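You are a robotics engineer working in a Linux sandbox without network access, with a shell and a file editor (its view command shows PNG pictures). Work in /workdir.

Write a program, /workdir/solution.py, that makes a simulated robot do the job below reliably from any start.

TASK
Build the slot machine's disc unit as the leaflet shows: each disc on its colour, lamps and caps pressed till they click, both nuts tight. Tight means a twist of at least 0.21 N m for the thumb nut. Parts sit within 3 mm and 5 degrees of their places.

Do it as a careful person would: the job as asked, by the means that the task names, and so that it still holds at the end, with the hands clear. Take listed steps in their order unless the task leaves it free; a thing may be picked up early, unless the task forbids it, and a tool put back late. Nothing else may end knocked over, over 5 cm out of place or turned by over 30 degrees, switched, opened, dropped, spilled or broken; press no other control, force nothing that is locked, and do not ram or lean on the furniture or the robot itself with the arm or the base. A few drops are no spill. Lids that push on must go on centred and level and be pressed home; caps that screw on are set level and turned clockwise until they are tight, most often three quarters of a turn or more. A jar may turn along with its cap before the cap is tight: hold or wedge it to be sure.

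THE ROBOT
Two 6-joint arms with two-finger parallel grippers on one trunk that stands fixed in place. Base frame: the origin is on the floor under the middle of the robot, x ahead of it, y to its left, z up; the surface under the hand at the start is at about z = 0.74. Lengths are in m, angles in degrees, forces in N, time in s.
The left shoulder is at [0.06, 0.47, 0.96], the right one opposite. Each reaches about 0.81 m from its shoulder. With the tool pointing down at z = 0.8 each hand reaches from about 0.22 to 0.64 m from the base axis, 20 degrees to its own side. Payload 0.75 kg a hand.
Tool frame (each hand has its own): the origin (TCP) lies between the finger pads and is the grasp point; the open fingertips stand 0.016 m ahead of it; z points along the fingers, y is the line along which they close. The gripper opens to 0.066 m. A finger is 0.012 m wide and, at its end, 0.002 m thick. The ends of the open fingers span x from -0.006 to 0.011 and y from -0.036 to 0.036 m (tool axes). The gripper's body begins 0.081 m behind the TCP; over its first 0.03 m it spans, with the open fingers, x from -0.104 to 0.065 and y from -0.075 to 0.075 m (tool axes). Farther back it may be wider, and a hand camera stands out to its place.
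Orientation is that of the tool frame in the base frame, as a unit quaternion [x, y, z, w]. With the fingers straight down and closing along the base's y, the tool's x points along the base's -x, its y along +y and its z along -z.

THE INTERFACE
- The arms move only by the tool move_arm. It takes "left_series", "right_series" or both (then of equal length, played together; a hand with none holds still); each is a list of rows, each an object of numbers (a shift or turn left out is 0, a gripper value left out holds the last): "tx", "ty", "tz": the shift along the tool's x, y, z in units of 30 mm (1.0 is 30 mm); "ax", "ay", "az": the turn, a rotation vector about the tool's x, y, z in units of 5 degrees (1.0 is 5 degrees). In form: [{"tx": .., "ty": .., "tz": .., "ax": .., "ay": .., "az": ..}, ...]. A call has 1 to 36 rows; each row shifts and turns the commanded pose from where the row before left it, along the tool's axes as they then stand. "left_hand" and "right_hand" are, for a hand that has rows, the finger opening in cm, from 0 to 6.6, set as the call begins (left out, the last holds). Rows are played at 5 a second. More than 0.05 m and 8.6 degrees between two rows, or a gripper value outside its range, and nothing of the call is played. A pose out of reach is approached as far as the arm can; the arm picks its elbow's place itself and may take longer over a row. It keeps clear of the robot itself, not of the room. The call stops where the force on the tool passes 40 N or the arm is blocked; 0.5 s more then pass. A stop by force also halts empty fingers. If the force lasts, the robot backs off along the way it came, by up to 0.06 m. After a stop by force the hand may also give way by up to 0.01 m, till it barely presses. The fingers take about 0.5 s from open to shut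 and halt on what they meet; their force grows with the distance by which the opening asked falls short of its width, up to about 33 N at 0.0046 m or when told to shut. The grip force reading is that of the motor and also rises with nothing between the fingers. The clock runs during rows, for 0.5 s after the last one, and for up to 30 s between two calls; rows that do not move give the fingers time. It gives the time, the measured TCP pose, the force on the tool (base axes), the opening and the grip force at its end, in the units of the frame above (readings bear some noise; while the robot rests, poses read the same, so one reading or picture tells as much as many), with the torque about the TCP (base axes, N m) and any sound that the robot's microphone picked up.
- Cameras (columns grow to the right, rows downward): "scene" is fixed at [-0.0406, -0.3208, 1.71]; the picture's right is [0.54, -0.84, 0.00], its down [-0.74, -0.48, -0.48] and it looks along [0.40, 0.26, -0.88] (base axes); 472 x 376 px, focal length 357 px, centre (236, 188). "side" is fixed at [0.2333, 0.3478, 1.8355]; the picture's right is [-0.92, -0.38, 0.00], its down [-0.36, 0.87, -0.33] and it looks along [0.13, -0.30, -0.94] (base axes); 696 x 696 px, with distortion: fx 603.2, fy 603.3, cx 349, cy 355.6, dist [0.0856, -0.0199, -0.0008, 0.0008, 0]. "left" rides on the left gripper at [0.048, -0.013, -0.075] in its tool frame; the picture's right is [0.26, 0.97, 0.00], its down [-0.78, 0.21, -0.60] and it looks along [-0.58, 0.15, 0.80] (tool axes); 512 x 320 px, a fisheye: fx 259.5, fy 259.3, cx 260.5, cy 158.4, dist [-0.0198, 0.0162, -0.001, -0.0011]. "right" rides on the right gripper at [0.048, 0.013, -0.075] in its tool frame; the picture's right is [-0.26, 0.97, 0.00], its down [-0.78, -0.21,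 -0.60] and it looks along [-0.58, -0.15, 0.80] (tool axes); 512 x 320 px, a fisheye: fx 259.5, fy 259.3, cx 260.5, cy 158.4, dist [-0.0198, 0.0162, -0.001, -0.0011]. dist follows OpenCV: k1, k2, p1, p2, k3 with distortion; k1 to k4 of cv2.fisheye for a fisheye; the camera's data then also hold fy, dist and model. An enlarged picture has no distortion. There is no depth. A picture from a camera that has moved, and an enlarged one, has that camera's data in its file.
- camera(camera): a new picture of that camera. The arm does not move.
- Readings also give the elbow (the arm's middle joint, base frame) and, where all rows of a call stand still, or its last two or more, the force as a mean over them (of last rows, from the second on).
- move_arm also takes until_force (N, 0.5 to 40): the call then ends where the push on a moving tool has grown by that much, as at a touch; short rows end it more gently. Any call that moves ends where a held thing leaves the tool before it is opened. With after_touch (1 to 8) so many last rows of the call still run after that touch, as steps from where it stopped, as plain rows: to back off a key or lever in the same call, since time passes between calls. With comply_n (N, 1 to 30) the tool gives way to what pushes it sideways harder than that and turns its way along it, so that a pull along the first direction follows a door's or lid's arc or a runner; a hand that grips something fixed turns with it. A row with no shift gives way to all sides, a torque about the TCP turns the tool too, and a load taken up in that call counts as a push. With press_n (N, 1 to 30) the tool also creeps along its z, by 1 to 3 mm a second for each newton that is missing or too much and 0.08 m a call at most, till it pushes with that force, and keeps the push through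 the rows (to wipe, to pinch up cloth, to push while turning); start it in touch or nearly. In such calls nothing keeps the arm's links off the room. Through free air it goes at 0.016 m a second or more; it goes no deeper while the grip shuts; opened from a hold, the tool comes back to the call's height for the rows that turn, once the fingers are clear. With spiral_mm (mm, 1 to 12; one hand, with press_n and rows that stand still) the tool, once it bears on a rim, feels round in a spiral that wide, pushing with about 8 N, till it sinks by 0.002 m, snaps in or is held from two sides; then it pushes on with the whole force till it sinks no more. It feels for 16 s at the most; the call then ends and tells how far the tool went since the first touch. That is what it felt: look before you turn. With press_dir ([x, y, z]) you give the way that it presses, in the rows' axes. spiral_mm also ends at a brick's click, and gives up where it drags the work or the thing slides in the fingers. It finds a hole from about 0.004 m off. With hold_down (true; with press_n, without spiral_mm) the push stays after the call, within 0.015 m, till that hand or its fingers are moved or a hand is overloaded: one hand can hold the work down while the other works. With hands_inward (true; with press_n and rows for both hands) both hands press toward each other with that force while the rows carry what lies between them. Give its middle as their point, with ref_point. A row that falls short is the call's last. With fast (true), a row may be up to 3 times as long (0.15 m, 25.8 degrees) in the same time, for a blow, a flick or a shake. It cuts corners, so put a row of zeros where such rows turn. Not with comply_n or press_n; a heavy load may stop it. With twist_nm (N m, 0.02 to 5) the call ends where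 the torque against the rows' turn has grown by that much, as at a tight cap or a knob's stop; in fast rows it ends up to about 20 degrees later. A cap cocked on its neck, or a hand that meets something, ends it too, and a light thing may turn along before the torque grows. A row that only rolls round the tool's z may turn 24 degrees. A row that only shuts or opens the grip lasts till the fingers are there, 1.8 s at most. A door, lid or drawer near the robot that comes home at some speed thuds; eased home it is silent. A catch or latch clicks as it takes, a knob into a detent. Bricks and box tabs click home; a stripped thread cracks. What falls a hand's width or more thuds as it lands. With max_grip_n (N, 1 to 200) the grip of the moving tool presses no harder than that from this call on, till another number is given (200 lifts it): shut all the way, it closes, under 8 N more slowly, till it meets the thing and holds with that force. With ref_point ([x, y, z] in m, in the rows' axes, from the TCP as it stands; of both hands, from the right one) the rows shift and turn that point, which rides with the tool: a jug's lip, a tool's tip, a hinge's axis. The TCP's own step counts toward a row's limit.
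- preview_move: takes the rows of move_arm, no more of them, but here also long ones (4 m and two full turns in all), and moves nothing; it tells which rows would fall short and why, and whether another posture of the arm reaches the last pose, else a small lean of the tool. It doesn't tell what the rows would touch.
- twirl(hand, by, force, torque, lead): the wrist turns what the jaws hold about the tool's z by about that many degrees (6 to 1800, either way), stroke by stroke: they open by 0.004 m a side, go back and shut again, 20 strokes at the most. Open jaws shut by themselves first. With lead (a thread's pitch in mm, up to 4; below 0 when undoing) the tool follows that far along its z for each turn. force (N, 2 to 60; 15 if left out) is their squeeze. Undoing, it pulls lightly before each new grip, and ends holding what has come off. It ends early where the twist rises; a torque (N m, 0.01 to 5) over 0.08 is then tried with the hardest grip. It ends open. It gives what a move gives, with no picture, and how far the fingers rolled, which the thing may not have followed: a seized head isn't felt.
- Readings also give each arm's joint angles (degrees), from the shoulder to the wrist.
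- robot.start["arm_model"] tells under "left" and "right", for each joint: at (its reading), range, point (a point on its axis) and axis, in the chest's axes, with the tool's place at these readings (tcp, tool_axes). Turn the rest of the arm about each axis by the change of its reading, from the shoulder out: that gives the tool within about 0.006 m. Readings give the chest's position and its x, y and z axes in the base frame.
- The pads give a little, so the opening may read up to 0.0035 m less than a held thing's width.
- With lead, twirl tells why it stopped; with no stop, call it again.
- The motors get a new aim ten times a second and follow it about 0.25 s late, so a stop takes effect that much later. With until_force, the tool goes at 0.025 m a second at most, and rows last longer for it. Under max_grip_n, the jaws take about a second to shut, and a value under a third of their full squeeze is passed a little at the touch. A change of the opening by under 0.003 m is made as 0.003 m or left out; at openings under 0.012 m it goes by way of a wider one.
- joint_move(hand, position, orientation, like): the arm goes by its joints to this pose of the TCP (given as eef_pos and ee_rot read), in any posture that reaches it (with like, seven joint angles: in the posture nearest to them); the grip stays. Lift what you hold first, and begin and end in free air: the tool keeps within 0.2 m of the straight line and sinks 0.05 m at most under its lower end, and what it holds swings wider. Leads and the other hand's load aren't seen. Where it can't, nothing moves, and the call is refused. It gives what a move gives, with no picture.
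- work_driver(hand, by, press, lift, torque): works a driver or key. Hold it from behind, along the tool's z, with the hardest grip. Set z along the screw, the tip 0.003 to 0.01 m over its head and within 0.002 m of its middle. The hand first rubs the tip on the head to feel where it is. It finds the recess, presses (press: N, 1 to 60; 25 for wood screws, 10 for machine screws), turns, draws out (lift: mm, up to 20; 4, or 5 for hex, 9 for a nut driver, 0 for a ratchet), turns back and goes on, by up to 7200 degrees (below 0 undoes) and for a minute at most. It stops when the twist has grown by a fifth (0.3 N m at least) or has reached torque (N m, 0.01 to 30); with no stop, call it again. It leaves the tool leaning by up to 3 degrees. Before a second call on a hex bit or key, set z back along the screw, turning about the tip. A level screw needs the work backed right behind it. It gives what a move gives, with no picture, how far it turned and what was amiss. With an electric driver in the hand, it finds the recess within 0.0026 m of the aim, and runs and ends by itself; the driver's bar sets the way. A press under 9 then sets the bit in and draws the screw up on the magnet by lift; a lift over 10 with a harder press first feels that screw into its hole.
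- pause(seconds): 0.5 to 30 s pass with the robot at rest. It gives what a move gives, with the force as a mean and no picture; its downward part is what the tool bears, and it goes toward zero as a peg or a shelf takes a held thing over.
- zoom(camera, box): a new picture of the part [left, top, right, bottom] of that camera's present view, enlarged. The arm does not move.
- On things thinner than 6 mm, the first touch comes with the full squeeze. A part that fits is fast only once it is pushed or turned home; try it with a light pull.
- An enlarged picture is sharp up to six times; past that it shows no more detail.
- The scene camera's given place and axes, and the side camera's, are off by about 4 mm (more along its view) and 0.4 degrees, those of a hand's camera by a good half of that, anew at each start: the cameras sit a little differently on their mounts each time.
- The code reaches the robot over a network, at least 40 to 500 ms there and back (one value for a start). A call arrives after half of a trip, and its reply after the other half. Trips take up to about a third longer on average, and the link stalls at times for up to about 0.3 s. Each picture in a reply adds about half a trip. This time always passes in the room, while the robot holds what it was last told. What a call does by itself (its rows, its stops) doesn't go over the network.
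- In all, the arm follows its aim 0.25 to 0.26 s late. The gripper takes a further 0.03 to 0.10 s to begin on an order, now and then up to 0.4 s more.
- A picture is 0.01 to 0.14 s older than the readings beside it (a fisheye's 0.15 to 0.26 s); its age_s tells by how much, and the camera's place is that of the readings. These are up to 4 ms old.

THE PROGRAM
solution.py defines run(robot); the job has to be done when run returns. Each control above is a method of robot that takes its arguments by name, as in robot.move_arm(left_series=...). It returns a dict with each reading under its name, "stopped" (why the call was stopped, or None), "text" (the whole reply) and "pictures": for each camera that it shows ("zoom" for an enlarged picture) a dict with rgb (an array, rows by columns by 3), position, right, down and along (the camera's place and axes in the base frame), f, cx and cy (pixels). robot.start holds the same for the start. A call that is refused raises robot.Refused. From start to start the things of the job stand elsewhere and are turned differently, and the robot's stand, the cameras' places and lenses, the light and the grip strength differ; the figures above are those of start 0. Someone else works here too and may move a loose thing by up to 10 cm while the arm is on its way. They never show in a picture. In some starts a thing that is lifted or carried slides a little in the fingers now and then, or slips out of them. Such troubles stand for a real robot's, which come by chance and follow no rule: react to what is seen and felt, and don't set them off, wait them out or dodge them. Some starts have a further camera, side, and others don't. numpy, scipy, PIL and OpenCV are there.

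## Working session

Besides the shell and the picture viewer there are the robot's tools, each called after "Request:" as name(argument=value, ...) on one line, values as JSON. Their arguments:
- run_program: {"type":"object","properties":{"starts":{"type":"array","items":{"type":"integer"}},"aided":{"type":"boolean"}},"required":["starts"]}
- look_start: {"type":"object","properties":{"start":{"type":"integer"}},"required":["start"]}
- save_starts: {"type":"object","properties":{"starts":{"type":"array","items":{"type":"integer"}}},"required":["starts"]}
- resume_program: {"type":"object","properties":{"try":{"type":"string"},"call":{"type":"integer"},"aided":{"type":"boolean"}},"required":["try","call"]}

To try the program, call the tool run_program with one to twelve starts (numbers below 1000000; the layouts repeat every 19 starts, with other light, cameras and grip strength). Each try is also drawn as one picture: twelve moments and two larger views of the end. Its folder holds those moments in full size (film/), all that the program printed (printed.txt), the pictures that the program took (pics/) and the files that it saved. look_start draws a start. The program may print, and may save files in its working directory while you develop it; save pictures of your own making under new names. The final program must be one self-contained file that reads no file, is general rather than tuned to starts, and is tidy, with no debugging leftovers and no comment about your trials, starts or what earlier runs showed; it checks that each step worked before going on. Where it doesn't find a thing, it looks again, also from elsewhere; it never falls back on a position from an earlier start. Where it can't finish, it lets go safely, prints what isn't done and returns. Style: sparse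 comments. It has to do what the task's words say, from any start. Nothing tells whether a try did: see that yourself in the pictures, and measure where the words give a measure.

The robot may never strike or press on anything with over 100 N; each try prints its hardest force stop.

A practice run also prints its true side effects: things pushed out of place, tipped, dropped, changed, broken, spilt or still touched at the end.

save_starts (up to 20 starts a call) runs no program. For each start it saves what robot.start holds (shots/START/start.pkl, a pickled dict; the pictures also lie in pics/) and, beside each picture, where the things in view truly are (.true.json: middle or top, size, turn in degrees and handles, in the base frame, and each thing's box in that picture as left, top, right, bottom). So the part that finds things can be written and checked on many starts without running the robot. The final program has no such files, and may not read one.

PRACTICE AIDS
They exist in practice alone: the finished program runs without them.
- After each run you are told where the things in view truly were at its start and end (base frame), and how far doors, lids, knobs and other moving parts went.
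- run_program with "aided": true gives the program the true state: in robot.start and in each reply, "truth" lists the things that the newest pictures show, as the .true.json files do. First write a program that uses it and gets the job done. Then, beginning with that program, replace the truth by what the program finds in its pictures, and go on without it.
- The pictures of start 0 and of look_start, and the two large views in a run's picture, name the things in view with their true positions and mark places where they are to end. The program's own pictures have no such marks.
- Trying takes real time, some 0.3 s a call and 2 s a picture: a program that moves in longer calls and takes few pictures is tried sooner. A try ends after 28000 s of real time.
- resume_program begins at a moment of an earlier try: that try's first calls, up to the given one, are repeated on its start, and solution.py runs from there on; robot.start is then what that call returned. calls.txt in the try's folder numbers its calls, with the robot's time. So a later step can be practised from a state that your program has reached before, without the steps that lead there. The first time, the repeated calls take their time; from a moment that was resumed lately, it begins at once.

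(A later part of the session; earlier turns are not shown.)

```bash
cd /workdir && cat src/4_arm.py src/5_find.py src/6_plan.py
```

```text
# ---------------------------------------------------------------- arms

UPPER, CROOK, FORE, HAND = np.hypot(.3, .06), np.arctan2(.06, .3), .3, .2
PAD, AXIS_PAD = np.array([[3.5, 0, 11.5], [.5, 0, 11.5]]) * MM
CLEAR_Z, WIDE = .89, .066
LOWEST, HIGHEST = np.array([[-170, -100, 8, -150, 12, -166], [170, 68, 172, 150, 120, 166]]) * DEG
MIRROR = np.array([-1, 1, 1, -1, 1, -1])
WAY = np.array([1, 1, 1, 1, -1, 1])
RUN_UP = np.array([1.1, 2.2, 1.8, .8, .3, 1]) * DEG * WAY
GIVE_PER_NM = np.array([.55, .235, .225, .6, .42, 0]) * DEG
FINGER_POINTS = np.vstack([np.linspace(a, b, 5) for line in (
    [(8.3, 2.8, 16), (12.3, 11.6, -4), (24.4, 13, -40), (32, 23, -47), (26, 29, -59), (25, 35, -75)],
    [(3.5, 2.8, 16), (3.5, 11.6, -4), (3.5, 13, -40), (3, 29, -59)],
    [(-1.4, 2.8, 16), (-6, 11.6, -4), (-17, 13, -40), (-20, 29, -59), (-20, 35, -75)],
    [(8.3, 0, 16), (18, 2.5, -12), (32, 4.5, -49)],
    [(-1.4, 0, 16), (-12, 2.5, -12), (-22, 5.7, -42), (-30, 7, -70)]) for a, b in zip(line, line[1:])]) * MM
BODY_POINTS = np.array([*product((-104, -60, -20, 20), range(-75, 76, 15), [-81]),
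                        *product([66], range(-36, 37, 9), [-62, -80])]) * MM


def hand_points(opening):
    finger = FINGER_POINTS + (0, opening / 2, 0)
    return np.vstack([finger, finger * (1, -1, 1), BODY_POINTS])


def forward(q):
    """Tool pose, from the shoulder, for six joint angles."""
    R = rz(q[0]) @ ry(q[1])
    elbow = R @ (.06, 0, .3)
    R = R @ ry(q[2])
    wrist = elbow + R[:, 2] * FORE
    R = R @ rz(q[3]) @ ry(q[4]) @ rz(q[5])
    return pose(R, wrist + R[:, 2] * HAND)


def inverse(T):
    wrist = T[:3, 3] - T[:3, 2] * HAND
    bend = np.arccos(np.clip((wrist @ wrist - UPPER ** 2 - FORE ** 2) / (2 * UPPER * FORE), -1, .999))
    q0 = heading(wrist)
    q1 = (np.arctan2(norm(wrist[:2]), wrist[2]) - CROOK
          - np.arctan2(FORE * np.sin(bend), UPPER + FORE * np.cos(bend)))
    M = (rz(q0) @ ry(q1 + bend + CROOK)).T @ T[:3, :3]
    return np.array([q0, q1, bend + CROOK, heading(M[:, 2]), lean(M), np.arctan2(M[2, 1], -M[2, 0])])


def tool_at(point, yaw, tilt=0., pad=PAD):
    """Tool pose with the pads at point; by tilt the fingers point from straight down toward yaw."""
    R = rz(yaw) @ ry(np.pi - tilt)
    return pose(R, point - R @ pad)


def about(point, R):
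    return pose(R, point - R @ point)


def rows_between(A, B, n=None):
    x = twist(inv(A) @ B)
    n = n or int(max(norm(x[:3]) / .04, norm(x[3:]) / (8 * DEG))) + 1
    return [dict(zip(('tx', 'ty', 'tz', 'ax', 'ay', 'az'),
                     np.r_[turn(-x[3:] * i / n) @ x[:3] / n / .03, x[3:] / n / (5 * DEG)].tolist()))
            for i in range(n)]


def play(aims, rest=1, **options):
    """Sends each arm through its list of joint commands, all arms in step."""
    world = next(iter(aims)).world
    rows = {arm: [] for arm in aims}
    for step in zip(*aims.values()):
        n = max(len(rows_between(forward(arm.aim), forward(q))) for arm, q in zip(aims, step))
        for arm, q in zip(aims, step):
            rows[arm] += rows_between(forward(arm.aim), forward(q), n)
            arm.aim = q
    for first in range(0, max(map(len, rows.values())) + rest, 36):
        series = {arm.name + '_series': (rows[arm] + [{}] * rest)[first:first + 36] for arm in aims}
        reply = world.do('move_arm', **series, **options)
        if reply['stopped'] or 'out of reach' in reply['text']:
            for arm in aims:
                arm.aim = arm.joints()
                arm.relax()
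            return False
    return True


def glide(aims, n):
    """A short move that ends softly."""
    if len(aims) == 1:
        return all(arm.jump(q) for arm, q in aims.items())
    shares = (1 - np.cos(np.linspace(0, np.pi, n + 1)[1:])) / 2
    return play({arm: [arm.aim + (q - arm.aim) * s for s in shares] for arm, q in aims.items()}, 0)


def approach(goals, rise, tolerance, tries=5):
    """Comes down on goals {arm: (pose, point of the tool)} till each point is near enough.

    The joints stick, and jump when nudged. So each try takes a run-up, always from the same side.
    """
    for i in range(tries):
        over = {arm: arm.lead(arm.solve(raised(T, rise)), WAY) for arm, (T, _) in goals.items()}
        glide({arm: q - RUN_UP for arm, q in over.items()}, 3)
        glide(over, 4)
        free = {arm: arm['force'] for arm in goals}
        glide({arm: arm.lead(arm.solve(T), WAY) for arm, (T, _) in goals.items()}, 5)
        for arm, (T, _) in goals.items():
            if (arm.pose() - T)[2, 3] > .003 and norm(arm['force'] - free[arm]) > 6:
                raise Failed(f'something is in the way of the {arm.name} hand')
            arm.trail += np.clip(arm.solve(T) - arm.joints(), -.6 * DEG, .6 * DEG) / (1.4 + .6 * i)
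        if all(arm.miss(*goal) < tolerance * (1 + .15 * i) for arm, goal in goals.items()):
            return True
    return False


def sink(depths):
    return glide({arm: arm.aim + arm.solve(raised(arm.pose(), -depth)) - arm.joints()
                  for arm, depth in depths.items()}, 4)


class Arm(Camera):
    """An arm with its hand camera. Poses are true ones unless they are called commands."""
    slop = .15, .05

    def __init__(self, world, name):
        super().__init__(world, name, np.r_[sigmas(2.5, .25), np.array([1, .6, .6, 3, 2, 3]) * DEG,
                                            sigmas((2.5, 2.5, 4), .25)])
        self.sign = 1 if name == 'left' else -1
        self.shoulder = np.array([.06, .47 * self.sign, .96])
        side = self.sign
        self.seat = pose(turn(rotvec([[.256 * side, -.7756, -.577], [.9667, .2054 * side, .1527 * side],
                                      [0, -.5968, .8023]])), (.0473, -.0126 * side, -.0752))
        self.home = tool_at(np.array([.33, .42 * side, 1]), -.2 * side)
        self.other = self.load = self.parsed = None
        self.aim, self.trail, self.tilt = self.joints(), np.zeros(6), 0
        self.fingers = Thing(world, Kind('fingers', None, size=30), self)

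    def __getitem__(self, key):
        return np.array(self.world.reading[f'{self.name}_{key}'])

    def chain(self):
        return self.slots

    def joints(self):
        if self.parsed is not self.world.reading:
            self.parsed = self.world.reading
            self.q = inverse(pose(Rotation.from_quat(self['ee_rot']).as_matrix(), self['eef_pos'] - self.shoulder))
        return self.q

    def base(self):
        return pose(p=self.shoulder) @ move(self.world.x[self.slots[:6]])

    def pose(self, q=None):
        return self.base() @ forward((self.joints() if q is None else q) + self.world.x[self.slots[6:12]])

    def solve(self, T):
        return inverse(inv(self.base()) @ T) - self.world.x[self.slots[6:12]]

    def mount(self):
        return self.seat @ move(self.world.x[self.slots[12:]])

    def eye(self, read=None):
        q = None if read is None else inverse(pose(p=-self.shoulder) @ read @ inv(self.seat))
        return self.pose(q) @ self.mount()

    def hides(self, points):
        hidden = np.zeros(len(points), bool)
        for sign, faces in product((1, -1), FINGER_SOLIDS):
            T = pose(np.diag([1, sign, 1]), (0, -self['grip_width'] / 2, 0)) @ self.mount()
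            here = apply(T, points) @ faces[:, :3].T + faces[:, 3] - .6 * MM
            there = faces[:, :3] @ T[:3, 3] + faces[:, 3] - .6 * MM
            t = here / (here - there + 1e-15)
            hidden |= np.where(here > there, t, 0).max(1).clip(0) < np.where(here > there, 1, t).min(1).clip(max=1)
        return hidden

    def stretch(self, T):
        return norm(apply(T, (0, 0, -HAND)) - self.base()[:3, 3])

    def bearing(self, point):
        return heading(point - self.shoulder)

    def miss(self, T, point):
        return norm((apply(T, point) - apply(self.pose(), point)) * (1, 1, .4))

    def lead(self, q, way):
        """The command under which the joints, turning that way, get to q."""
        reach = norm(forward(q)[:2, 3])
        sag = np.array([0, -2.4 * reach, -.45, 0, 0, 0])
        friction = np.array([.27, .3 + .95 * reach, .45, .1, .1, .18])
        return q + (sag + friction * way) * DEG + self.trail

    def jump(self, q, or_rows=True):
        T = forward(q)
        like = np.insert(q * (MIRROR if self.sign > 0 else 1) / DEG, 2, 0)
        try:
            reply = self.world.do('joint_move', hand=self.name, position=(T[:3, 3] + self.shoulder).tolist(),
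                                  orientation=Rotation.from_matrix(T[:3, :3]).as_quat().tolist(), like=like.tolist())
        except self.world.robot.Refused:
            return or_rows and play({self: [q]})
        self.aim = self.joints() if reply['stopped'] else q
        return not reply['stopped']

    def relax(self):
        self.jump(self.lead(self.joints(), 0), or_rows=False)

    def bear(self, force):
        """Pushes straight down on what the tool rests on."""
        q = self.joints()
        lever = np.array([apply(self.pose(q + e * 1e-6) - self.pose(q), PAD)[2] for e in np.eye(6)]) / 1e-6
        return self.jump(self.lead(q, WAY) - GIVE_PER_NM * lever * force)

    def path(self, poses):
        qs = np.array([self.joints()] + [self.solve(T) for T in poses])
        ways = np.clip(np.diff(qs, axis=0) / (.3 * DEG), -1, 1)
        return [self.lead(qs[0], ways[0])] + [self.lead(q, way) for q, way in zip(qs[1:], ways)]

    def go(self, *poses, opening=None):
        options = {} if opening is None else {self.name + '_hand': min(opening * 100, 6.6)}
        return play({self: self.path(poses)}, **options)

    def in_reach(self, T, stretch=.59):
        inward = unit((self.shoulder - T[:3, 3]) * (1, 1, 0))
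        return pose(p=inward * max(0, self.stretch(T) - stretch)) @ T

    def clear_height(self, T):
        """How high the tool passes over a spot; a load is carried no higher than it need be."""
        if not self.load:
            return CLEAR_Z
        points = apply(T, np.vstack([hand_points(self.load.kind.width),
                                     apply(self.load.local(), ring(self.load.kind.radius, 0))])) - UP * T[2, 3]
        return next((z for z in np.arange(.8, CLEAR_Z, .01) if self.world.room(points + UP * z, self.load) > .018),
                    CLEAR_Z)

    def lift(self, by):
        return self.go(raised(self.pose(), by / 3), self.in_reach(raised(self.pose(), by), .6))

    def travel(self, T, opening=None):
        """Up, over everything on the way, and down to T."""
        here, way = self.pose(), []
        if norm((here - T)[:2, 3]) > .015 or norm(twist(inv(here) @ T)[3:]) > .2:
            qa, qb = self.solve(here), self.solve(T)
            n = int(max(norm((here - T)[:3, 3]) / .03, np.abs(qa - qb).max() / (7 * DEG))) + 1
            way = [self.pose(q) for q in np.linspace(qa, qb, n + 1)]
            heights = maximum_filter1d([self.clear_height(W) for W in way], 3)
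            way = [self.in_reach(raised(W, max(0, z - W[2, 3]))) for W, z in zip(way, heights)]
        if not self.go(*way, T, opening=opening):
            raise Failed(f'the {self.load} has slipped' if self.load and not self.holds()
                         else f'the {self.name} arm was stopped on its way')

    def retire(self):
        if norm((self.pose() - self.home)[:3, 3]) > .1:
            self.travel(self.home)

    def holds(self):
        return abs(self['grip_width'] + .0015 - self.load.kind.width) < .0035

    def twist(self):
        return self['moment'] @ -self.pose()[:3, 2]

    def grip(self, opening, force=200, rest=4):
        return play({self: []}, rest, max_grip_n=force, **{self.name + '_hand': min(opening * 100, 6.6)})

    def glance(self, side=260):
        return self.zoom((self.lens.centre[0], 0), side)


# ---------------------------------------------------------------- finding things

COLOURS = 'red', 'green', 'blue'
HUES = {'red': (0, 14), 'spacer': (25, 12), 'nut': (49, 13), 'green': (130, 40), 'blue': (224, 20)}
LOOKOUTS = ((.3, .36, -15), (.27, .08, -15), (.42, .38, 0), (.24, .46, -20), (.42, .2, 0), (.24, .26, -20),
            (.42, .54, 0))


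def coloured(rgb, name):
    hue, saturation, value = cv2.split(cv2.cvtColor(rgb / 255, cv2.COLOR_RGB2HSV))
    if name == 'lamp':
        return (saturation < .3) & (value > .5)
    if name == 'cap':
        return (saturation < .4) & (value < .55)
    middle, width = HUES[name]
    return (saturation > .3) & (np.abs((hue - middle + 180) % 360 - 180) < width)


def share_coloured(view, points, name):
    uv = view.pixels(points)[None]
    return (coloured(view.sample(uv), name) & view.inside(uv)).mean()


def likely_poses(view, kind):
    """Lays the picture flat at the height of a kind's rim, and seeks that outline in it."""
    cell = .003 if kind.radius > .03 else .0015
    X, Y = np.meshgrid(np.arange(.15, .85, cell), np.arange(-.7, .7, cell))
    uv = view.pixels(np.dstack([X, Y, 0 * X + kind.ground + kind.rim]))
    flat = view.sample(uv)
    A, B = (g * view.inside(uv) for g in grain(flat))
    oblong = kind in (CHASSIS, BAR)
    shape = kind.shape if oblong else Shape().circle(0, 0, kind.rim / MM, kind.radius / MM)
    P, D = (np.vstack(v) for v in zip(*[c[:2] for c in shape.curves if abs(c[0][0, 2] - kind.rim) < .002]))
    half = int(kind.radius / cell) + 3
    score, yaws = np.zeros(X.shape, np.float32), np.zeros(X.shape)
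    for yaw in np.arange(0, {CHASSIS: 360, BAR: 180}.get(kind, 1), 2) * DEG:
        i, j = np.rint(P @ rz(yaw).T / cell + half).astype(int).T[:2]
        kernels = np.zeros((2, 2 * half + 1, 2 * half + 1), np.float32)
        angle = 2 * (heading(D.T) + yaw) + np.pi
        kernels[:, j, i] = np.cos(angle), np.sin(angle)
        here = (cv2.filter2D(A, -1, kernels[0]) + cv2.filter2D(B, -1, kernels[1])) / (kernels ** 2).sum()
        yaws[here > score] = yaw
        score = np.maximum(score, here)
    if not oblong:
        tinted = np.any([coloured(flat, name) for name in (COLOURS if kind is DISC else [kind.name])], 0)
        score *= np.sqrt(cv2.GaussianBlur(tinted.astype(np.float32), (0, 0), .4 * kind.radius / cell))
    for _ in range(kind.count + 2):
        at = np.unravel_index(score.argmax(), X.shape)
        if score[at] < {CHASSIS: .25, BAR: .45, DISC: .4}.get(kind, .55):
            break
        yield pose(rz(yaws[at]), (X[at], Y[at], kind.ground))
        score[np.hypot(X - X[at], Y - Y[at]) < min(2 * kind.radius, .06)] = 0


class Finder:
    """Seeks the things whose places aren't known, from one viewpoint after another."""

    def __init__(self, world, arms):
        self.world, self.arms = world, arms
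        self.cameras = [Camera(world, name) for name in ('scene', 'side') if name in world.robot.start['pictures']]
        self.missing = [Thing(world, kind, colour=COLOURS[i] if kind is DISC else None)
                        for kind in (CHASSIS, BAR, DISC, LAMP, CAP, SPACER, NUT) for i in range(kind.count)]
        self.newly_lost = []

    def lose(self, thing):
        if thing in self.world.things:
            self.world.things.remove(thing)
            self.missing.append(thing)
            self.newly_lost.append(thing)

    def recover(self):
        wanted, self.newly_lost = [thing for thing in self.newly_lost if thing in self.missing], []
        if wanted:
            self.seek(wanted)

    def fixed_views(self):
        for arm in self.arms:
            arm.retire()
        for camera, y in product(self.cameras, (0, -.36, .36)):
            yield camera.look_at(np.array([.44, y, TRAY_Z]), .32)

    def hand_views(self, lookouts):
        for (x, y, tilt), arm in product(lookouts, self.arms):
            arm.other.retire()
            arm.travel(tool_at(np.array([x, y * arm.sign, .98]), 0, tilt * DEG), opening=WIDE)
            yield arm.picture()

    def seek(self, wanted):
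        near, far = self.hand_views(LOOKOUTS[:3]), self.fixed_views()
        views = chain(*((far, near) if wanted[0].kind is CHASSIS else (near, far)), self.hand_views(LOOKOUTS[3:]))
        for view in views:
            for kind in dict.fromkeys(thing.kind for thing in wanted if thing in self.missing):
                self.scan(view, kind)
            if not set(wanted) & set(self.missing):
                break

    def scan(self, view, kind):
        for T in likely_poses(view, kind):
            wanted = {thing.colour: thing for thing in self.missing if thing.kind is kind}
            top = apply(T, ring(min(kind.radius, .05), kind.rim))
            hidden = view.camera.hides(apply(inv(view.pose()), top)).mean() > .3
            taken = any(thing.distance(top) == 0 for thing in self.world.things
                        if thing.kind not in (BAR, REST) and not thing.parent)
            if wanted and not hidden and not taken:
                close = view.camera.look_at(top.mean(0), kind.radius + .025)
                any(self.confirm(close, thing, T) for thing in wanted.values())

    def confirm(self, view, thing, T):
        kind = thing.kind
        oblong = kind in (CHASSIS, BAR)
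        thing.reset(T, sigmas((20, 20, .3 if kind.radius > .03 else 3), (.1, .1, 2 if oblong else .01)))
        fit = self.world.match(view, thing)
        if fit.score < .65 or fit.count < (150 if oblong else 16) or norm(fit.x[:3]) > .02:
            return False
        top = apply(view.pose() @ fit.M, ring(.75 * min(kind.radius, .012), kind.height))
        if not oblong and share_coloured(view, top, thing.colour or kind.name) < .4:
            return False
        self.world.accept(fit)
        self.missing.remove(thing)
        self.world.things.append(thing)
        return True


# ---------------------------------------------------------------- choosing grips

TILTS = np.arange(-35, 46, 5) * DEG
HAND_OVER = 16


def strain(arm, T):
    """How awkward a pose is for the arm."""
    stretch = arm.stretch(T)
    if stretch > .592:
        return np.inf
    q = arm.solve(T)
    if (q < LOWEST).any() or (q > HIGHEST).any():
        return np.inf
    excess = (stretch - .54) / .015, (.25 - stretch) / .02, (35 - q[4] / DEG) / 8, (np.pi - lean(T)) / (20 * DEG)
    return (np.maximum(excess, 0) ** 2).sum()


def crowding(arm, T, opening, but):
    """How near the opened hand comes to anything."""
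    points = apply(T, hand_points(opening))
    gap = min(arm.world.room(points + UP * .004, but), points[:, 2].min() - TABLE_Z + .004)
    return (max(.008 - gap, 0) / .0018) ** 2 if gap > .001 else np.inf


def best_yaw(arm, part, foot, tilt, spare=.018):
    """Cost and yaw of the best grip with that tilt on a part that stands at foot."""
    point, bearing = foot + UP * part.kind.hold, arm.bearing(foot)
    best = np.inf, bearing
    for cost, yaw in sorted((strain(arm, tool_at(point, bearing + a, tilt)) + a * a, bearing + a)
                            for a in np.arange(-105, 106, 15) * DEG):
        if cost < best[0]:
            best = min(best, (cost + crowding(arm, tool_at(point, yaw, tilt), part.kind.width + spare, part), yaw))
    return best


def best_span(arm, foot, tilt):
    """Cost and half angle of the best stroke with that tilt on a nut."""
    return min((max(strain(arm, tool_at(foot + UP * NUT.hold, arm.bearing(foot) + a, tilt)) for a in (-span, 0, span))
                + 12 / span + abs(tilt) / DEG / 2, span) for span in np.array([150, 90, 60, 40]) * DEG)


def grip_costs(arms, cost):
    return {(arm, tilt): cost(arm, tilt)[0] for arm, tilt in product(arms, TILTS)}


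def best_grip(take, give):
    grip = min(take, key=lambda key: take[key] + give[key])
    return SimpleNamespace(cost=take[grip] + give[grip], arm=grip[0], tilt=grip[1], shelf=None)


def route(arms, parts, give, shelves=None):
    """The best part to take, and its grip; it goes by way of a shelf where no one grip serves."""
    def costs_at(part, foot):
        return grip_costs(arms, lambda arm, tilt: best_yaw(arm, part, foot, tilt))

    takes = {part: costs_at(part, part.place()) for part in parts}
    plans = [(part, best_grip(take, give)) for part, take in takes.items()]
    if shelves and min(plan.cost for _, plan in plans) > HAND_OVER:
        for shelf in shelves(parts[0].kind):
            there = costs_at(parts[0], shelf)
            for part, take in takes.items():
                plan = best_grip(take, there)
                plan.cost, plan.shelf = plan.cost + HAND_OVER + best_grip(there, give).cost, shelf
                plans.append((part, plan))
    part, plan = min(plans, key=lambda item: item[1].cost)
    if plan.cost == np.inf:
        raise Failed(f'no grip brings the {part} to its place')
    return part, plan
```

```bash
cd /workdir && sed -n 1,330p src/7_job.py
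```

```text
# ---------------------------------------------------------------- the job

BAR_SEAT, BAR_GRIP_X, BAR_OPENING, PITCH = 28.9, .176, .045, 1.25 * MM
IN_HAND, SLID = sigmas(.7, (1.5, 1.5, 0)), sigmas(3, (8, 8, 0))
NUDGED, PUSHED = sigmas((.5, .5, 0), (0, 0, .1)), sigmas((5, 5, 0), (0, 0, 1.5))
# Twists in N m beyond the wrist's own friction.
TWIST_BITES, TWIST_ENOUGH, TWIST_WANTED = .14, .22, .32


class Seat:
    """Where a part belongs: over a peg at x, y that ends at top, with its foot at z (mm on the chassis)."""

    def __init__(self, kind, x, y, top, z):
        self.kind, self.x, self.y, self.top, self.z = kind, x, y, top, z
        self.part = self.colour = None
        self.clicks_before, self.idle_twists = 0, []

    def __str__(self):
        return f'the {self.kind.name} at {self.x:+} mm along the chassis'


class Job:
    def __init__(self, robot):
        self.world = World(robot)
        self.arms = left, right = Arm(self.world, 'left'), Arm(self.world, 'right')
        left.other, right.other = right, left
        self.finder = Finder(self.world, self.arms)
        self.chassis, self.bar = self.finder.missing[:2]
        self.rest = Thing(self.world, REST)
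        self.troubles = Failed, robot.Refused
        self.vacated, self.doubts = [], []
        self.seats = [Seat(kind, x, y, top, z) for kind, xs, y, top, z in (
            (LAMP, AXLE_X, PIN_Y, PIN_TOP, 2.2), (DISC, AXLE_X, AXLE_Y, AXLE_TOP, 11.3),
            (CAP, AXLE_X, AXLE_Y, AXLE_TOP, 40.8), (SPACER, (-STUD_X, STUD_X), PIN_Y, STUD_TOP, .7),
            (BAR, [0], PIN_Y, STUD_TOP, BAR_SEAT), (NUT, (-STUD_X, STUD_X), PIN_Y, STUD_TOP, 35.1)) for x in xs]

    def attempt(self, step, *arguments):
        for _ in range(5):
            try:
                step(*arguments)
                return True
            except self.troubles as trouble:
                print('Trouble:', trouble)
                self.free_hands()
        return False

    def free_hands(self):
        for arm in self.arms:
            with suppress(*self.troubles):
                if arm.load and arm.holds() and arm.load not in self.mounted():
                    arm.lift(.04)
                    self.set_down(arm, min(self.shelves(arm.load.kind),
                                           key=lambda spot: best_yaw(arm, arm.load, spot, arm.tilt)[0]))
            with suppress(*self.troubles):
                if arm.load:
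                    if arm.load not in self.mounted():
                        self.finder.lose(arm.load)
                    self.let_go(arm)
                arm.trail *= 0
                arm.retire()

    def mounted(self):
        return [seat.part for seat in self.seats]

    # ------------------------------------------------------------ looking

    def survey(self):
        for arm in self.arms:
            arm.jump(arm.solve(arm.home))
        self.need([self.chassis])
        votes = sum(self.calibrate(arm) for arm in self.arms)
        order = max(permutations(range(3)), key=lambda p: votes[range(3), p].sum())
        if np.median(votes[range(3), order]) < .3:
            self.finder.lose(self.chassis)
            raise Failed('the colours round the axles are unclear')
        for seat, i in zip([seat for seat in self.seats if seat.kind is DISC], order):
            seat.colour = COLOURS[i]
        self.finder.seek(list(self.finder.missing))
        self.need([self.bar])
        self.rest.reset(self.bar.pose(), sigmas(1, .1))
        self.world.things.append(self.rest)

    def calibrate(self, arm):
        """Learns the arm's errors from its fingers and the chassis; gives the colours seen at the axles."""
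        arm.other.retire()
        for opening in (.03, WIDE):
            arm.grip(opening)
            arm.fingers.kind.shape = finger_shape(arm['grip_width'])
            self.world.see(arm.zoom((256, 120), 200), arm.fingers, blocked=False)
        side = arm.sign * np.sign(self.chassis.pose()[1, 0])
        votes = []
        for x, spin, tilt in ((130, 0, .15), (110, .7, .3), (60, .3, .25), (140, -.3, .1)):
            point = self.point(side * x, 0, 98 if votes else 148) - (.02, 0, 0)
            arm.travel(arm.in_reach(tool_at(point, arm.bearing(point), tilt) @ pose(rz(spin * arm.sign)), .575))
            view = arm.glance()
            if self.world.see(view, self.chassis, score=.7, count=150):
                votes.append([[share_coloured(view, self.point(x, AXLE_Y, 1) + ring(.0115, 0), colour)
                               for colour in COLOURS] for x in AXLE_X])
            if len(votes) == 2:
                return np.sum(votes, 0)
        self.finder.lose(self.chassis)
        raise Failed(f'the {arm.name} camera does not make out the chassis')

    def need(self, things):
        """Those of the things whose places are known, after a search if there are none."""
        if not set(things) & set(self.world.things):
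            self.finder.seek(things)
        found = [thing for thing in things if thing in self.world.things]
        if not found:
            raise Failed(f'no {things[0]} is to be seen')
        return found

    def point(self, x, y, z):
        return apply(self.chassis.pose(), np.array([x, y, z]) * MM)

    def height(self, point):
        return apply(inv(self.chassis.pose()), point)[2] / MM

    def see_loose(self, view, part, doubt=NUDGED):
        if not (any(self.world.see(view, part, d) for d in (doubt, PUSHED))
                or part.kind is BAR and self.world.see(view.camera.picture(), part, doubt)):
            self.finder.lose(part)
            raise Failed(f'the {part} is not where it was')

    def see_load(self, arm, side=None):
        part = arm.load
        view = arm.glance(side or {DISC: 320, BAR: 260}.get(part.kind, 220))
        spin = sigmas(0, (0, 0, part.kind is BAR))
        if not (arm.holds() and any(self.world.see(view, part, doubt + spin) for doubt in (IN_HAND, SLID))):
            raise Failed(f'the {part} has slipped')
        return view

    def see_chassis(self, view):
        """Fits the chassis and the large parts on it; false if the picture gainsays its place."""
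        found = any(self.world.see(view, self.chassis, doubt, score, count)
                    for doubt, score, count in ((NUDGED, .55, 25), (PUSHED, .75, 80)))
        for part in self.world.all(DISC) + self.world.all(BAR):
            if part.parent is self.chassis:
                found |= self.world.see(view, part, sigmas(.15, (.2, .2, 0)) if part.kind is DISC else None, count=50)
        return found

    def see_seated(self, arm, seat):
        """Checks that the part is on its peg; gives how high it stands over its seat (mm)."""
        part, home = seat.part, np.array([seat.x, seat.y, seat.z])
        for spin in (None, .5, -.5):
            if spin:
                over = self.point(seat.x, seat.y, AXLE_TOP + 25)
                arm.travel(arm.in_reach(tool_at(over, arm.bearing(over) + spin, .3)), opening=WIDE)
            view = arm.glance(320 if spin or seat.kind is DISC else 220)
            self.see_chassis(view)
            for doubt in (IN_HAND / 2, SLID):
                fit = self.world.match(view, part, doubt)
                if sound(fit) and norm((apply(part.local(), fit.x[:3]) / MM - home)[:2]) < 4:
                    self.world.accept(fit)
                    if self.height(part.place()) < seat.top - 1:
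                        return self.height(part.place()) - seat.z
        seat.part = None
        self.finder.lose(part)
        raise Failed(f'{seat} is not on its peg')

    # ------------------------------------------------------------ one part, one hand

    def shelves(self, kind):
        """Free level spots on which a part can change hands."""
        spots = list(self.vacated)
        if self.bar in self.world.things and not self.bar.parent:
            spots += [apply(self.bar.pose(), (x, 0, BAR.height)) for x in (-.15, -.07, -.04, .04, .07, .15)]
        for x in np.linspace(-.1, .1, 5):
            near = apply(self.rest.pose(), (x, 0, 0))
            far = apply(self.chassis.pose(), apply(inv(self.chassis.pose()), near).clip((-.2, -.065, 0), (.2, .065, 0)))
            spots.append(np.r_[(.55 * near + .45 * far)[:2], TABLE_Z])
        rim = ring(kind.radius, .012)
        spots = [spot for spot in spots if self.world.room(spot + rim) > .011 and STAND.distance(spot + rim) > .02]
        if not spots:
            raise Failed(f'there is no room to set a {kind.name} down')
        return spots

    def fetch(self, seat):
        """Gets a fitting part into a hand that can bring it to the seat."""
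        parts = self.need([thing for thing in self.world.things + self.finder.missing
                           if (thing.kind, thing.colour) == (seat.kind, seat.colour) and thing not in self.mounted()])
        foot = self.point(seat.x, seat.y, seat.z)
        give = grip_costs(self.arms, lambda arm, tilt: best_span(arm, foot, tilt) if seat.kind is NUT
                          else best_yaw(arm, parts[0], foot, tilt, .012))
        part, plan = route(self.arms, parts, give, self.shelves)
        if plan.shelf is not None:
            self.pick(plan.arm, part, plan.tilt)
            self.set_down(plan.arm, plan.shelf)
            part, plan = route(self.arms, [part], give)
        self.pick(plan.arm, part, plan.tilt)
        return plan.arm

    def pick(self, arm, part, tilt):
        kind, yaw = part.kind, best_yaw(arm, part, part.place(), tilt)[1]
        pad = AXIS_PAD if kind is NUT and tilt == 0 else PAD

        def grip():
            return tool_at(part.place() + UP * kind.hold, yaw, tilt, pad)

        arm.other.retire()
        arm.travel(arm.in_reach(raised(grip(), .04)), opening=kind.width + .018)
        self.see_loose(arm.look_at(part.place(), kind.radius + .025), part)
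        for _ in range(3):
            approach({arm: (raised(grip(), .0005), pad)}, kind.height - kind.hold + .008, .0012, 3)
            arm.relax()
            self.see_loose(arm.look_at(part.place() + UP * kind.hold, kind.radius + .02), part)
            if arm.miss(grip(), pad) < .0028:
                break
        else:
            raise Failed(f'the hand does not get to the {part}')
        if part.place()[2] < REST_Z:
            self.vacated.append(part.place())
        self.close_on(arm, part)
        arm.tilt = tilt
        arm.lift(.025)
        if not arm.holds():
            raise Failed(f'the {part} has slipped')

    def close_on(self, arm, part, force=200):
        arm.grip(0, 8, 6)
        arm.grip(0, force, 3)
        arm.load = part
        part.attach(arm, IN_HAND)
        if not arm.holds():
            raise Failed(f'the fingers missed the {part}')

    def let_go(self, arm):
        part, arm.load = arm.load, None
        part.attach(None, IN_HAND)
        arm.relax()
        arm.grip(part.kind.width + .012)

    def carrying(self, arm, foot, yaw):
        """The tool pose that has the load upright at foot, and that foot in the tool."""
        held = arm.load.local()
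        R = tool_at(foot, yaw, arm.tilt)[:3, :3]
        R = swing(R @ held[:3, 2], self.chassis.pose()[:3, 2]) @ R
        return pose(R, foot - R @ held[:3, 3]), held[:3, 3]

    def set_down(self, arm, spot):
        part = arm.load
        yaw = best_yaw(arm, part, spot, arm.tilt)[1]
        on_bar = spot[2] > REST_Z
        local = apply(inv(self.bar.pose()), spot)
        arm.travel(arm.in_reach(self.carrying(arm, spot + UP * .025, yaw)[0]))
        view = self.see_load(arm, 320)
        if on_bar:
            self.see_loose(view, self.bar)
            spot = apply(self.bar.pose(), local)
        approach({arm: self.carrying(arm, spot + UP * .003, yaw)}, .01, .002, 2)
        self.see_load(arm)
        sink({arm: part.place()[2] - spot[2] + .002})
        self.let_go(arm)
        part.reset(pose(p=(*part.place()[:2], spot[2])), sigmas(1, (.2, .2, .01)))
        arm.lift(.04)

    def thread(self, arm, seat):
        """Lowers the load over the seat's peg, as far as a light push takes it."""
        part, foot = arm.load, self.point(seat.x, seat.y, seat.z)
        yaw = arm.bearing(foot) + .6 if seat.kind is NUT else best_yaw(arm, part, foot, arm.tilt, .012)[1]

        def goal(z):
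            return self.carrying(arm, self.point(seat.x, seat.y, z), yaw)

        arm.travel(arm.in_reach(goal(AXLE_TOP + 16)[0]))
        if not (self.see_chassis(self.see_load(arm, 320)) or self.see_chassis(arm.picture())):
            self.finder.lose(self.chassis)
            raise Failed('the chassis is not where it was')
        for i in range(6):
            approach({arm: goal(seat.top + 2)}, .01, .0005, 4)
            self.see_chassis(self.see_load(arm))
            if arm.miss(*goal(seat.top + 2)) < .0008 + .0002 * i:
                sink({arm: (self.height(part.place()) - seat.top + 4) * MM})
                if self.height(part.place()) < seat.top - 2:
                    break
        else:
            raise Failed(f'{seat} does not go over its peg')
        self.lower({arm: part.place()}, seat.top - 4 if seat.kind is NUT else seat.z)

    def lower(self, feet, z):
        depths = {arm: (self.height(foot) - z + 1.5) * MM for arm, foot in feet.items()}
        n = int(max(depths.values()) / .013) + 1
        for _ in range(n):
            sink({arm: depth / n for arm, depth in depths.items()})

    def press(self, arm, seat, forces):
        for force in forces:
            if self.clicked(seat) or not arm.bear(force):
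                break

    def clicked(self, seat):
        return self.world.clicks > seat.clicks_before

    def leave(self, arm, seat):
        seat.part = arm.load
        z = np.clip(self.height(seat.part.place()), seat.z, seat.top)
        self.let_go(arm)
        seat.part.reset(pose(p=np.array([seat.x, seat.y, z]) * MM), sigmas((.3, .3, 1.2), .3), self.chassis)
        self.world.loosen(self.chassis.slots, NUDGED)

    def push_home(self, arm, seat):
        """Presses on top of the part with the shut fingertips."""
        part = seat.part
        top = part.place() + UP * part.kind.height
        costs = grip_costs([arm], lambda arm, tilt: best_yaw(arm, part, top, tilt))
        _, tilt = min(costs, key=costs.get)
        tip = np.array([3.5 + np.clip(tilt / DEG / 2, -4.5, 4.5), 0, 16]) * MM
        yaw = best_yaw(arm, part, top, tilt)[1]
        arm.travel(tool_at(top + UP * .015, yaw, tilt, tip))
        self.see_seated(arm, seat)
        arm.grip(0 if seat.kind in (LAMP, CAP) else .012)
        top = self.point(seat.x, seat.y, self.height(part.place())) + UP * part.kind.height
        approach({arm: (tool_at(top + UP * .003, yaw, tilt, tip), tip)}, .008, .0007, 4)
        sink({arm: .004})
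        self.press(arm, seat, (12, 17, 21, 25, 28, 31))
        arm.relax()
        arm.lift(.02)
        arm.grip(part.kind.width + .012)

    def revisit(self, seat):
        over = self.point(seat.x, seat.y, seat.z) + UP * (seat.kind.height + .025)
        arm = min(self.arms, key=lambda arm: norm(over - arm.shoulder))
        arm.other.retire()
        arm.travel(min((tool_at(over, arm.bearing(over), tilt) for tilt in TILTS), key=lambda T: strain(arm, T)),
                   opening=seat.kind.width + .012)
        return arm

    def mount(self, seat):
        self.finder.recover()
        self.need([self.chassis])
```

```bash
cd /workdir && sed -n 331,570p src/7_job.py; cat src/dev.py; cat build.sh
```

```text
        if seat.kind is BAR:
            return self.mount_bar(seat)
        if seat.kind is NUT:
            return self.mount_nut(seat)
        snaps = seat.kind in (LAMP, CAP)
        if seat.part:
            arm = self.revisit(seat)
        else:
            arm, seat.clicks_before = self.fetch(seat), self.world.clicks
            self.thread(arm, seat)
            if snaps or self.height(arm.load.place()) > seat.z + 1.5:
                self.press(arm, seat, (8, .55 * arm['grasp_force']))
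            self.leave(arm, seat)
            arm.lift(.03)
        proud = self.see_seated(arm, seat)
        for _ in range(2):
            if proud > 2.8 or snaps and not self.clicked(seat):
                self.push_home(arm, seat)
                proud = self.see_seated(arm, seat)
        if proud > 2.8:
            raise Failed(f'{seat} is not home')
        if snaps and not self.clicked(seat):
            self.doubts.append(f'{seat} was not heard to click')

    # ------------------------------------------------------------ the bar, with both hands

    def bar_on_studs(self, z, flip):
        return self.chassis.pose() @ pose(rz(flip), np.array([0, PIN_Y, z]) * MM)

    def bar_grip(self, arm, along, places, most_roll):
        """The tool's pose on the bar that suits all its places; the hand leans where it lacks room."""
        end = self.bar_end(arm)
        point, grips = np.array([end * along, 0, BAR.hold]), []
        for tilt, roll in product(np.arange(-10, 31, 10) * DEG, np.arange(-most_roll, most_roll + 1, 3) * DEG):
            G = about(point, turn((roll, 0, 0))) @ tool_at(point, np.pi * (end > 0), tilt, PAD - UP * abs(roll) * .005)
            grips.append((sum(strain(arm, B @ G) + crowding(arm, B @ G, BAR_OPENING, self.bar) + 10 * roll ** 2
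                              for B in places), G))
        return min(grips, key=lambda grip: grip[0])

    def bar_end(self, arm):
        return arm.sign * np.sign(self.bar.pose()[1, 0])

    def grasp_bar(self, grips):
        bar = self.bar
        if any(cost == np.inf for cost, _ in grips.values()):
            raise Failed('there is no grip on the bar')
        for arm, (_, G) in grips.items():
            arm.travel(arm.in_reach(raised(bar.pose() @ G, .04)), opening=BAR_OPENING)
            self.see_loose(arm.glance(), bar, PUSHED / 2)
        for arm, (_, G) in grips.items():
            approach({arm: (raised(bar.pose() @ G, .012), PAD)}, .01, .001, 4)
            self.see_loose(arm.glance(), bar)
            sink({arm: (arm.pose() - bar.pose() @ G)[2, 3]})
            arm.relax()
        for force, rest in ((8, 6), (200, 3)):
            play({arm: [] for arm in grips}, rest, max_grip_n=force, **{arm.name + '_hand': 0 for arm in grips})

    def release_bar(self, arms):
        for arm in arms:
            arm.load = None
            arm.relax()
        play({arm: [] for arm in arms}, 4, **{arm.name + '_hand': BAR_OPENING * 100 for arm in arms})
        for arm in arms:
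            arm.lift(.04)

    def shift_bar(self):
        """Moves the bar out on its rest, where the robot's stand leaves too little room for the hands."""
        grips = {arm: self.bar_grip(arm, 0, [self.bar.pose()], 24) for arm in self.arms}
        arm = min(grips, key=lambda arm: grips[arm][0])
        arm.other.retire()
        self.grasp_bar({arm: grips[arm]})
        rest = self.rest.pose()
        shift = pose(p=(apply(rest, (0, .024 * np.sign(rest[0, 1]), 0)) - self.bar.place()) * (1, 1, 0))
        arm.go(*[blend(arm.pose(), shift @ arm.pose(), share) for share in np.linspace(.1, 1, 6)])
        self.bar.reset(shift @ self.bar.pose(), sigmas((2, 2, .5), (.2, .2, 1)))
        self.release_bar([arm])
        self.see_loose(arm.glance(320), self.bar)
        arm.retire()

    def mount_bar(self, seat):
        bar, = self.need([self.bar])
        flip = np.pi * (bar.pose()[:3, 0] @ self.chassis.pose()[:3, 0] < 0)
        holes = {arm: np.array([self.bar_end(arm) * STUD_X * MM, 0, 0]) for arm in self.arms}

        def grips():
            return {arm: self.bar_grip(arm, BAR_GRIP_X, (bar.pose(), self.bar_on_studs(BAR_SEAT, flip)), 15)
                    for arm in self.arms}

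        if not bar.parent and min(apply(bar.pose(), hole)[0] for hole in holes.values()) < STAND_X + .052:
            self.shift_bar()
        self.grasp_bar(grips())
        origin = bar.pose()
        for arm in self.arms:
            arm.load = Thing(self.world, BAR)
            arm.load.reset(inv(arm.pose()) @ origin, sigmas(.7, 1), arm)
        self.world.things.remove(bar)
        try:
            self.thread_bar(origin, holes, flip)
            bar.reset(inv(self.chassis.pose()) @ self.bar_on_studs(BAR_SEAT, flip), sigmas(1, .3), self.chassis)
        except self.troubles:
            if all(arm.holds() for arm in self.arms):
                self.carry_bar(self.arms[0].load.pose(), origin)
            raise
        finally:
            self.world.things.append(bar)
            self.release_bar(self.arms)
        for arm in self.arms:
            view = arm.glance()
            self.see_loose(view, bar)
            self.see_chassis(view)
        if max(norm(apply(bar.pose() - self.bar_on_studs(BAR_SEAT, flip), hole)) for hole in holes.values()) > .0025:
            raise Failed('the bar does not lie on the spacers')
        seat.part = bar

    def carry_bar(self, start, goal):
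        high = [raised(B, .857 - B[2, 3]) for B in (start, goal)]
        way = [blend(start, high[0], .3), *[blend(*high, share) for share in np.linspace(0, 1, 9)], goal]
        play({arm: arm.path([B @ inv(arm.load.local()) for B in way]) for arm in self.arms})

    def thread_bar(self, origin, holes, flip):
        def look():
            found = []
            for arm in self.arms:
                view = self.see_load(arm)
                self.world.things.append(arm.load)
                found.append(self.see_chassis(view))
                self.world.things.pop()
            return any(found)

        def feet():
            return {arm: apply(arm.load.pose(), hole) for arm, hole in holes.items()}

        def goals():
            return {arm: (self.bar_on_studs(STUD_TOP + 2.5, flip) @ inv(arm.load.local()),
                          apply(arm.load.local(), hole)) for arm, hole in holes.items()}

        if not all(arm.holds() for arm in self.arms):
            raise Failed('the fingers missed the bar')
        self.carry_bar(origin, self.bar_on_studs(66, flip))
        if not look():
            self.finder.lose(self.chassis)
            raise Failed('the chassis is not where it was')
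        for i in range(6):
            for arm in self.arms:
                arm.jump(arm.aim)
            approach(goals(), .01, .0009, 3)
            look()
            if all(arm.miss(*goal) < .0012 + .0003 * i for arm, goal in goals().items()):
                sink({arm: (self.height(foot) - STUD_TOP + 4.5) * MM for arm, foot in feet().items()})
                if max(map(self.height, feet().values())) < STUD_TOP - 2:
                    return self.lower(feet(), BAR_SEAT)
        raise Failed('the bar does not go over the studs')

    # ------------------------------------------------------------ the nuts

    def mount_nut(self, seat):
        foot = self.point(seat.x, seat.y, seat.z)
        costs = grip_costs(self.arms, lambda arm, tilt: best_span(arm, foot, tilt))
        arm, tilt = min(costs, key=costs.get)
        span, resists = best_span(arm, foot, tilt)[1], False
        if seat.part:
            arm.other.retire()
            arm.travel(arm.in_reach(tool_at(foot + UP * .045, arm.bearing(foot), tilt)), opening=NUT.width + .012)
        else:
            arm = self.fetch(seat)
            self.thread(arm, seat)
            self.wind(arm, seat, .6 + best_span(arm, foot, arm.tilt)[1])
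        heights = [self.see_seated(arm, seat)]
        while heights[-1] > (1.2 if resists else .4):
            if len(heights) > 4 and heights[-1] > heights[-5] - .4:
                raise Failed(f'{seat} does not run down')
            by = min(2 * span, heights[-1] * MM / PITCH * 2 * np.pi)
            self.regrip(arm, seat.part, by / 2, tilt, AXIS_PAD, 20)
            resists = not self.wind(arm, seat, by)
            heights.append(self.see_seated(arm, seat))
        self.tighten(arm, seat, tilt, min(span, 60 * DEG))

    def regrip(self, arm, nut, back, tilt, pad, force):
        G = tool_at(nut.place() + UP * NUT.hold, arm.bearing(nut.place()) + back, tilt, pad)
        arm.jump(arm.lead(arm.solve(raised(arm.pose(), .016)), -WAY))
        approach({arm: (G, pad)}, .012, .0008, 4)
        arm.relax()
        self.close_on(arm, nut, force)

    def screwing(self, arm, angles):
        """The commands that turn the held nut clockwise by these angles."""
        T, axis = arm.pose(), arm.load.place()
        return [arm.aim - arm.joints() + arm.solve(raised(about(axis, rz(-a)) @ T, -a / 2 / np.pi * PITCH))
                for a in angles]

    def wind(self, arm, seat, by):
        """One stroke; false if the nut resists."""
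        commands = self.screwing(arm, np.linspace(0, by, int(by / (7.5 * DEG)) + 2)[1:])
        for half in np.array_split(commands, 2):
            free = play({arm: half}, 0, twist_nm=TWIST_BITES)
            if not free:
                break
            seat.idle_twists.append(arm.twist())
        self.leave(arm, seat)
        return free

    def tighten(self, arm, seat, tilt, span):
        """Turns in small steps till the twist is high enough, with a new grip when the pads slip."""
        idle, most, bites = np.median(seat.idle_twists or TWIST_BITES), 0, 0
        for _ in range(10):
            self.regrip(arm, seat.part, span - bites * 8 * DEG, tilt, PAD, 200)
            twists, biting = [0], 0
            for q in self.screwing(arm, np.arange(3 * DEG, 2 * span - bites * 8 * DEG, 3 * DEG)):
                arm.jump(q)
                twists.append(arm.twist() - idle)
                felt = np.mean(twists[-2:])
                most = max(most, felt)
                biting += biting > 0 or felt > TWIST_BITES
                if biting > 4 or most > TWIST_WANTED or not arm.holds():
                    break
            bites += biting > 0
            self.leave(arm, seat)
            proud = self.see_seated(arm, seat)
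            if most > TWIST_WANTED or bites >= (4 if most > TWIST_ENOUGH else 6):
                break
        arm.lift(.03)
        if proud > 1.2:
            raise Failed(f'{seat} binds before it is down')
        if most < TWIST_ENOUGH:
            self.doubts.append(f'{seat} took only {most:.2f} N m')


def run(robot):
    job = Job(robot)
    left = list(job.seats)
    if job.attempt(job.survey):
        while left and job.attempt(job.mount, left[0]):
            left.pop(0)
    job.free_hands()
    left += job.doubts
    print('Not done: ' + '; '.join(map(str, left)) if left else 'The disc unit is built.')


import pickle, time, traceback, io, zlib, base64, builtins
np.set_printoptions(precision=1, suppress=True, linewidth=200)
U = np.array([1e3] * 3 + [57.3] * 3)
DEV = SimpleNamespace(n=0, t=0, calls=[], truth=None, depth=0, checks={})
TRUE_NAMES = {'chassis': 'disc chassis', 'bar': 'window bar', 'disc': 'fruit disc', 'lamp': 'lamp', 'cap': 'hub cap', 'spacer': 'spacer', 'nut': 'thumb nut'}
TRUE_MID = {'chassis': .009, 'bar': .003, 'disc': .015, 'lamp': .009, 'cap': .008, 'spacer': .014, 'nut': .0073}
class Spy:
    def __init__(s, robot): s.r = robot; s.start = robot.start; s.Refused = robot.Refused
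    def __getattr__(s, name):
        def call(**k):
            DEV.n += 1
            try: r = getattr(s.r, name)(**k)
            except s.Refused as e: log('REFUSED', name, e); raise
            if r.get('truth'): DEV.truth = r['truth']
            DEV.t = r.get('t', DEV.t)
            odd = {a: b for a, b in r.items() if b and a not in ('text', 't', 'pictures', 'truth', 'taken') and not a.startswith(('left_', 'right_', 'chest')) and 'joints allow' not in a and 'times; it has' not in a and 'stops so far' not in a}
            if odd: log('ODD', name, odd)
            if 'out of reach' in r['text']: log('ODD out of reach')
            if name != 'zoom': DEV.calls.append((DEV.n, name, k, {a: b for a, b in r.items() if a not in ('pictures', 'text', 'truth')}))
            return r
        return call
def log(*a):
    with open('log.txt', 'a') as f: builtins.print('#%d t%.0f' % (DEV.n, DEV.t), ' ' * DEV.depth, *a, file=f)
def print(*a):
    log('PRINT', *a); builtins.print('#%d' % DEV.n, *a)
def off_truth(thing, T):
    name = thing.kind.name
    things = DEV.truth['things'] if isinstance(DEV.truth, dict) else DEV.truth
    c = [t for t in things or [] if t['name'] == TRUE_NAMES.get(name)]
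    if not c: return ''
    mid = apply(T, (0, 0, TRUE_MID[name]))
    t = min(c, key=lambda t: norm(mid - t['centre']))
    return 'err %s z %.3f tilt %.1f/%s' % ((mid - t['centre']) * 1e3, t['centre'][2], lean(T) / DEG, t.get('tilt'))
_match = World.match
def match(self, view, thing, doubt=None, blocked=True):
    f = _match(self, view, thing, doubt, blocked)
    if f.count:
        log('fit', thing, '%.2f n%d s%.1f' % (f.score, f.count, f.surprise), f.x * U, off_truth(thing, view.pose() @ f.M))
        if not hasattr(view, 'drawn'): view.drawn = np.ascontiguousarray((255 * (view.rgb[..., ::-1] / 255.) ** .8).astype(np.uint8))
        for p, g in zip(f.uv, f.good): cv2.circle(view.drawn, tuple(int(v) for v in np.rint(p.clip(-999, 999) * 8)), 4, (0, 255, 0) if g else (0, 0, 255), -1, cv2.LINE_AA, 3)
        cv2.imwrite('v%04d.jpg' % view.n, view.drawn)
    elif f.total or thing.parent is None or isinstance(thing.parent, Arm): log('fit', thing, 'nothing', f.total)
    return f
World.match = match
_view = View.__init__
def view_init(self, *a):
    _view(self, *a); self.n = DEV.n
    if DEV.n: cv2.imwrite('v%04d.jpg' % self.n, self.rgb[..., ::-1])
View.__init__ = view_init
_approach = approach
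def approach(goals, *a, **k):
    n = DEV.n; ok = _approach(goals, *a, **k)
    log('approach', (DEV.n - n) // 3, ok, *[(apply(arm.pose(), p) - apply(T, p)) * 1e3 for arm, (T, p) in goals.items()])
    return ok
def show(a):
    if isinstance(a, Arm): return a.name
    if isinstance(a, float): return '%.3g' % a
    if isinstance(a, np.ndarray): return str(a * 1e3) if a.ndim == 1 else 'T'
    if callable(a) or isinstance(a, dict): return '.'
    return str(a).replace('mm along the chassis', '')
def state(job):
    return ' '.join('%s w%.1f g%.0f F%s Mz%.2f h%.1f' % (arm.name[0], arm['grip_width'] * 1e3, arm['grasp_force'], arm['force'], arm.twist(), job.height(arm.load.place())) for arm in job.arms if arm.load)
def traced(name):
    f = getattr(Job, name)
    def g(self, *a, **k):
        log('>' + name, *map(show, a)); DEV.depth += 1
        try: r = f(self, *a, **k)
        finally: DEV.depth -= 1
        log('<' + name, '' if r is None else show(r), state(self))
        return r
    setattr(Job, name, g)
for _n in 'survey calibrate mount pick close_on set_down thread lower press push_home see_seated carry_bar thread_bar wind tighten regrip let_go stand_up shift_bar grasp_bar'.split():
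    if hasattr(Job, _n): traced(_n)
_bear = Arm.bear
def bear(self, force):
    z = self.pose()[:3, 3]; r = _bear(self, force); log('bear %.0f' % force, self['force'], (self.pose()[:3, 3] - z) * 1e3); return r
Arm.bear = bear
class Saver(pickle.Pickler):
    def persistent_id(s, o):
        if isinstance(o, Spy): return 'robot'
        if isinstance(o, Kind) and o.name.upper() in globals(): return o.name.upper()
        if isinstance(o, type) and globals().get(o.__name__) is o: return o.__name__
        if isinstance(o, np.ndarray) and o.ndim == 3: return 'none'
class Loader(pickle.Unpickler):
    def persistent_load(s, i): return DEV.robot if i == 'robot' else None if i == 'none' else globals()[i]
_attempt = Job.attempt
def attempt(self, step, *a):
    if a:
        i = self.seats.index(a[0])
        b = io.BytesIO(); Saver(b).dump(self); DEV.checks[i] = (DEV.n, zlib.compress(b.getvalue())); log('CHECK seat', i, 'call', DEV.n)
        if i >= globals().get('STOP_AT', 99): return False
    return _attempt(self, step, *a)
Job.attempt = attempt
_run = run
def run(robot):
    t = time.process_time(); DEV.robot = Spy(robot)
    try:
        if 'RESUME' in globals():
            i, DEV.n, blob = RESUME[min(RESUME, key=lambda t: abs(t - robot.start['t']))]
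            job = Loader(io.BytesIO(zlib.decompress(base64.b64decode(blob)))).load()
            job.world.reading = robot.start if 'left_eef_pos' in robot.start else job.world.reading
            if 'resumed' in globals(): return resumed(job, i)
            left = job.seats[i:]
            while left and job.attempt(job.mount, left[0]): left.pop(0)
            job.free_hands(); print('left', len(left))
        else: _run(DEV.robot)
    except Exception: print(traceback.format_exc()); raise
    finally:
        pickle.dump(DEV.calls, open('calls.pkl', 'wb')); pickle.dump(DEV.checks, open('checks.pkl', 'wb')); log('cpu', time.process_time() - t)
#!/bin/sh
cd /workdir; cat src/[1-9]_*.py "$@" > solution.py; python3 -c "import solution"
```

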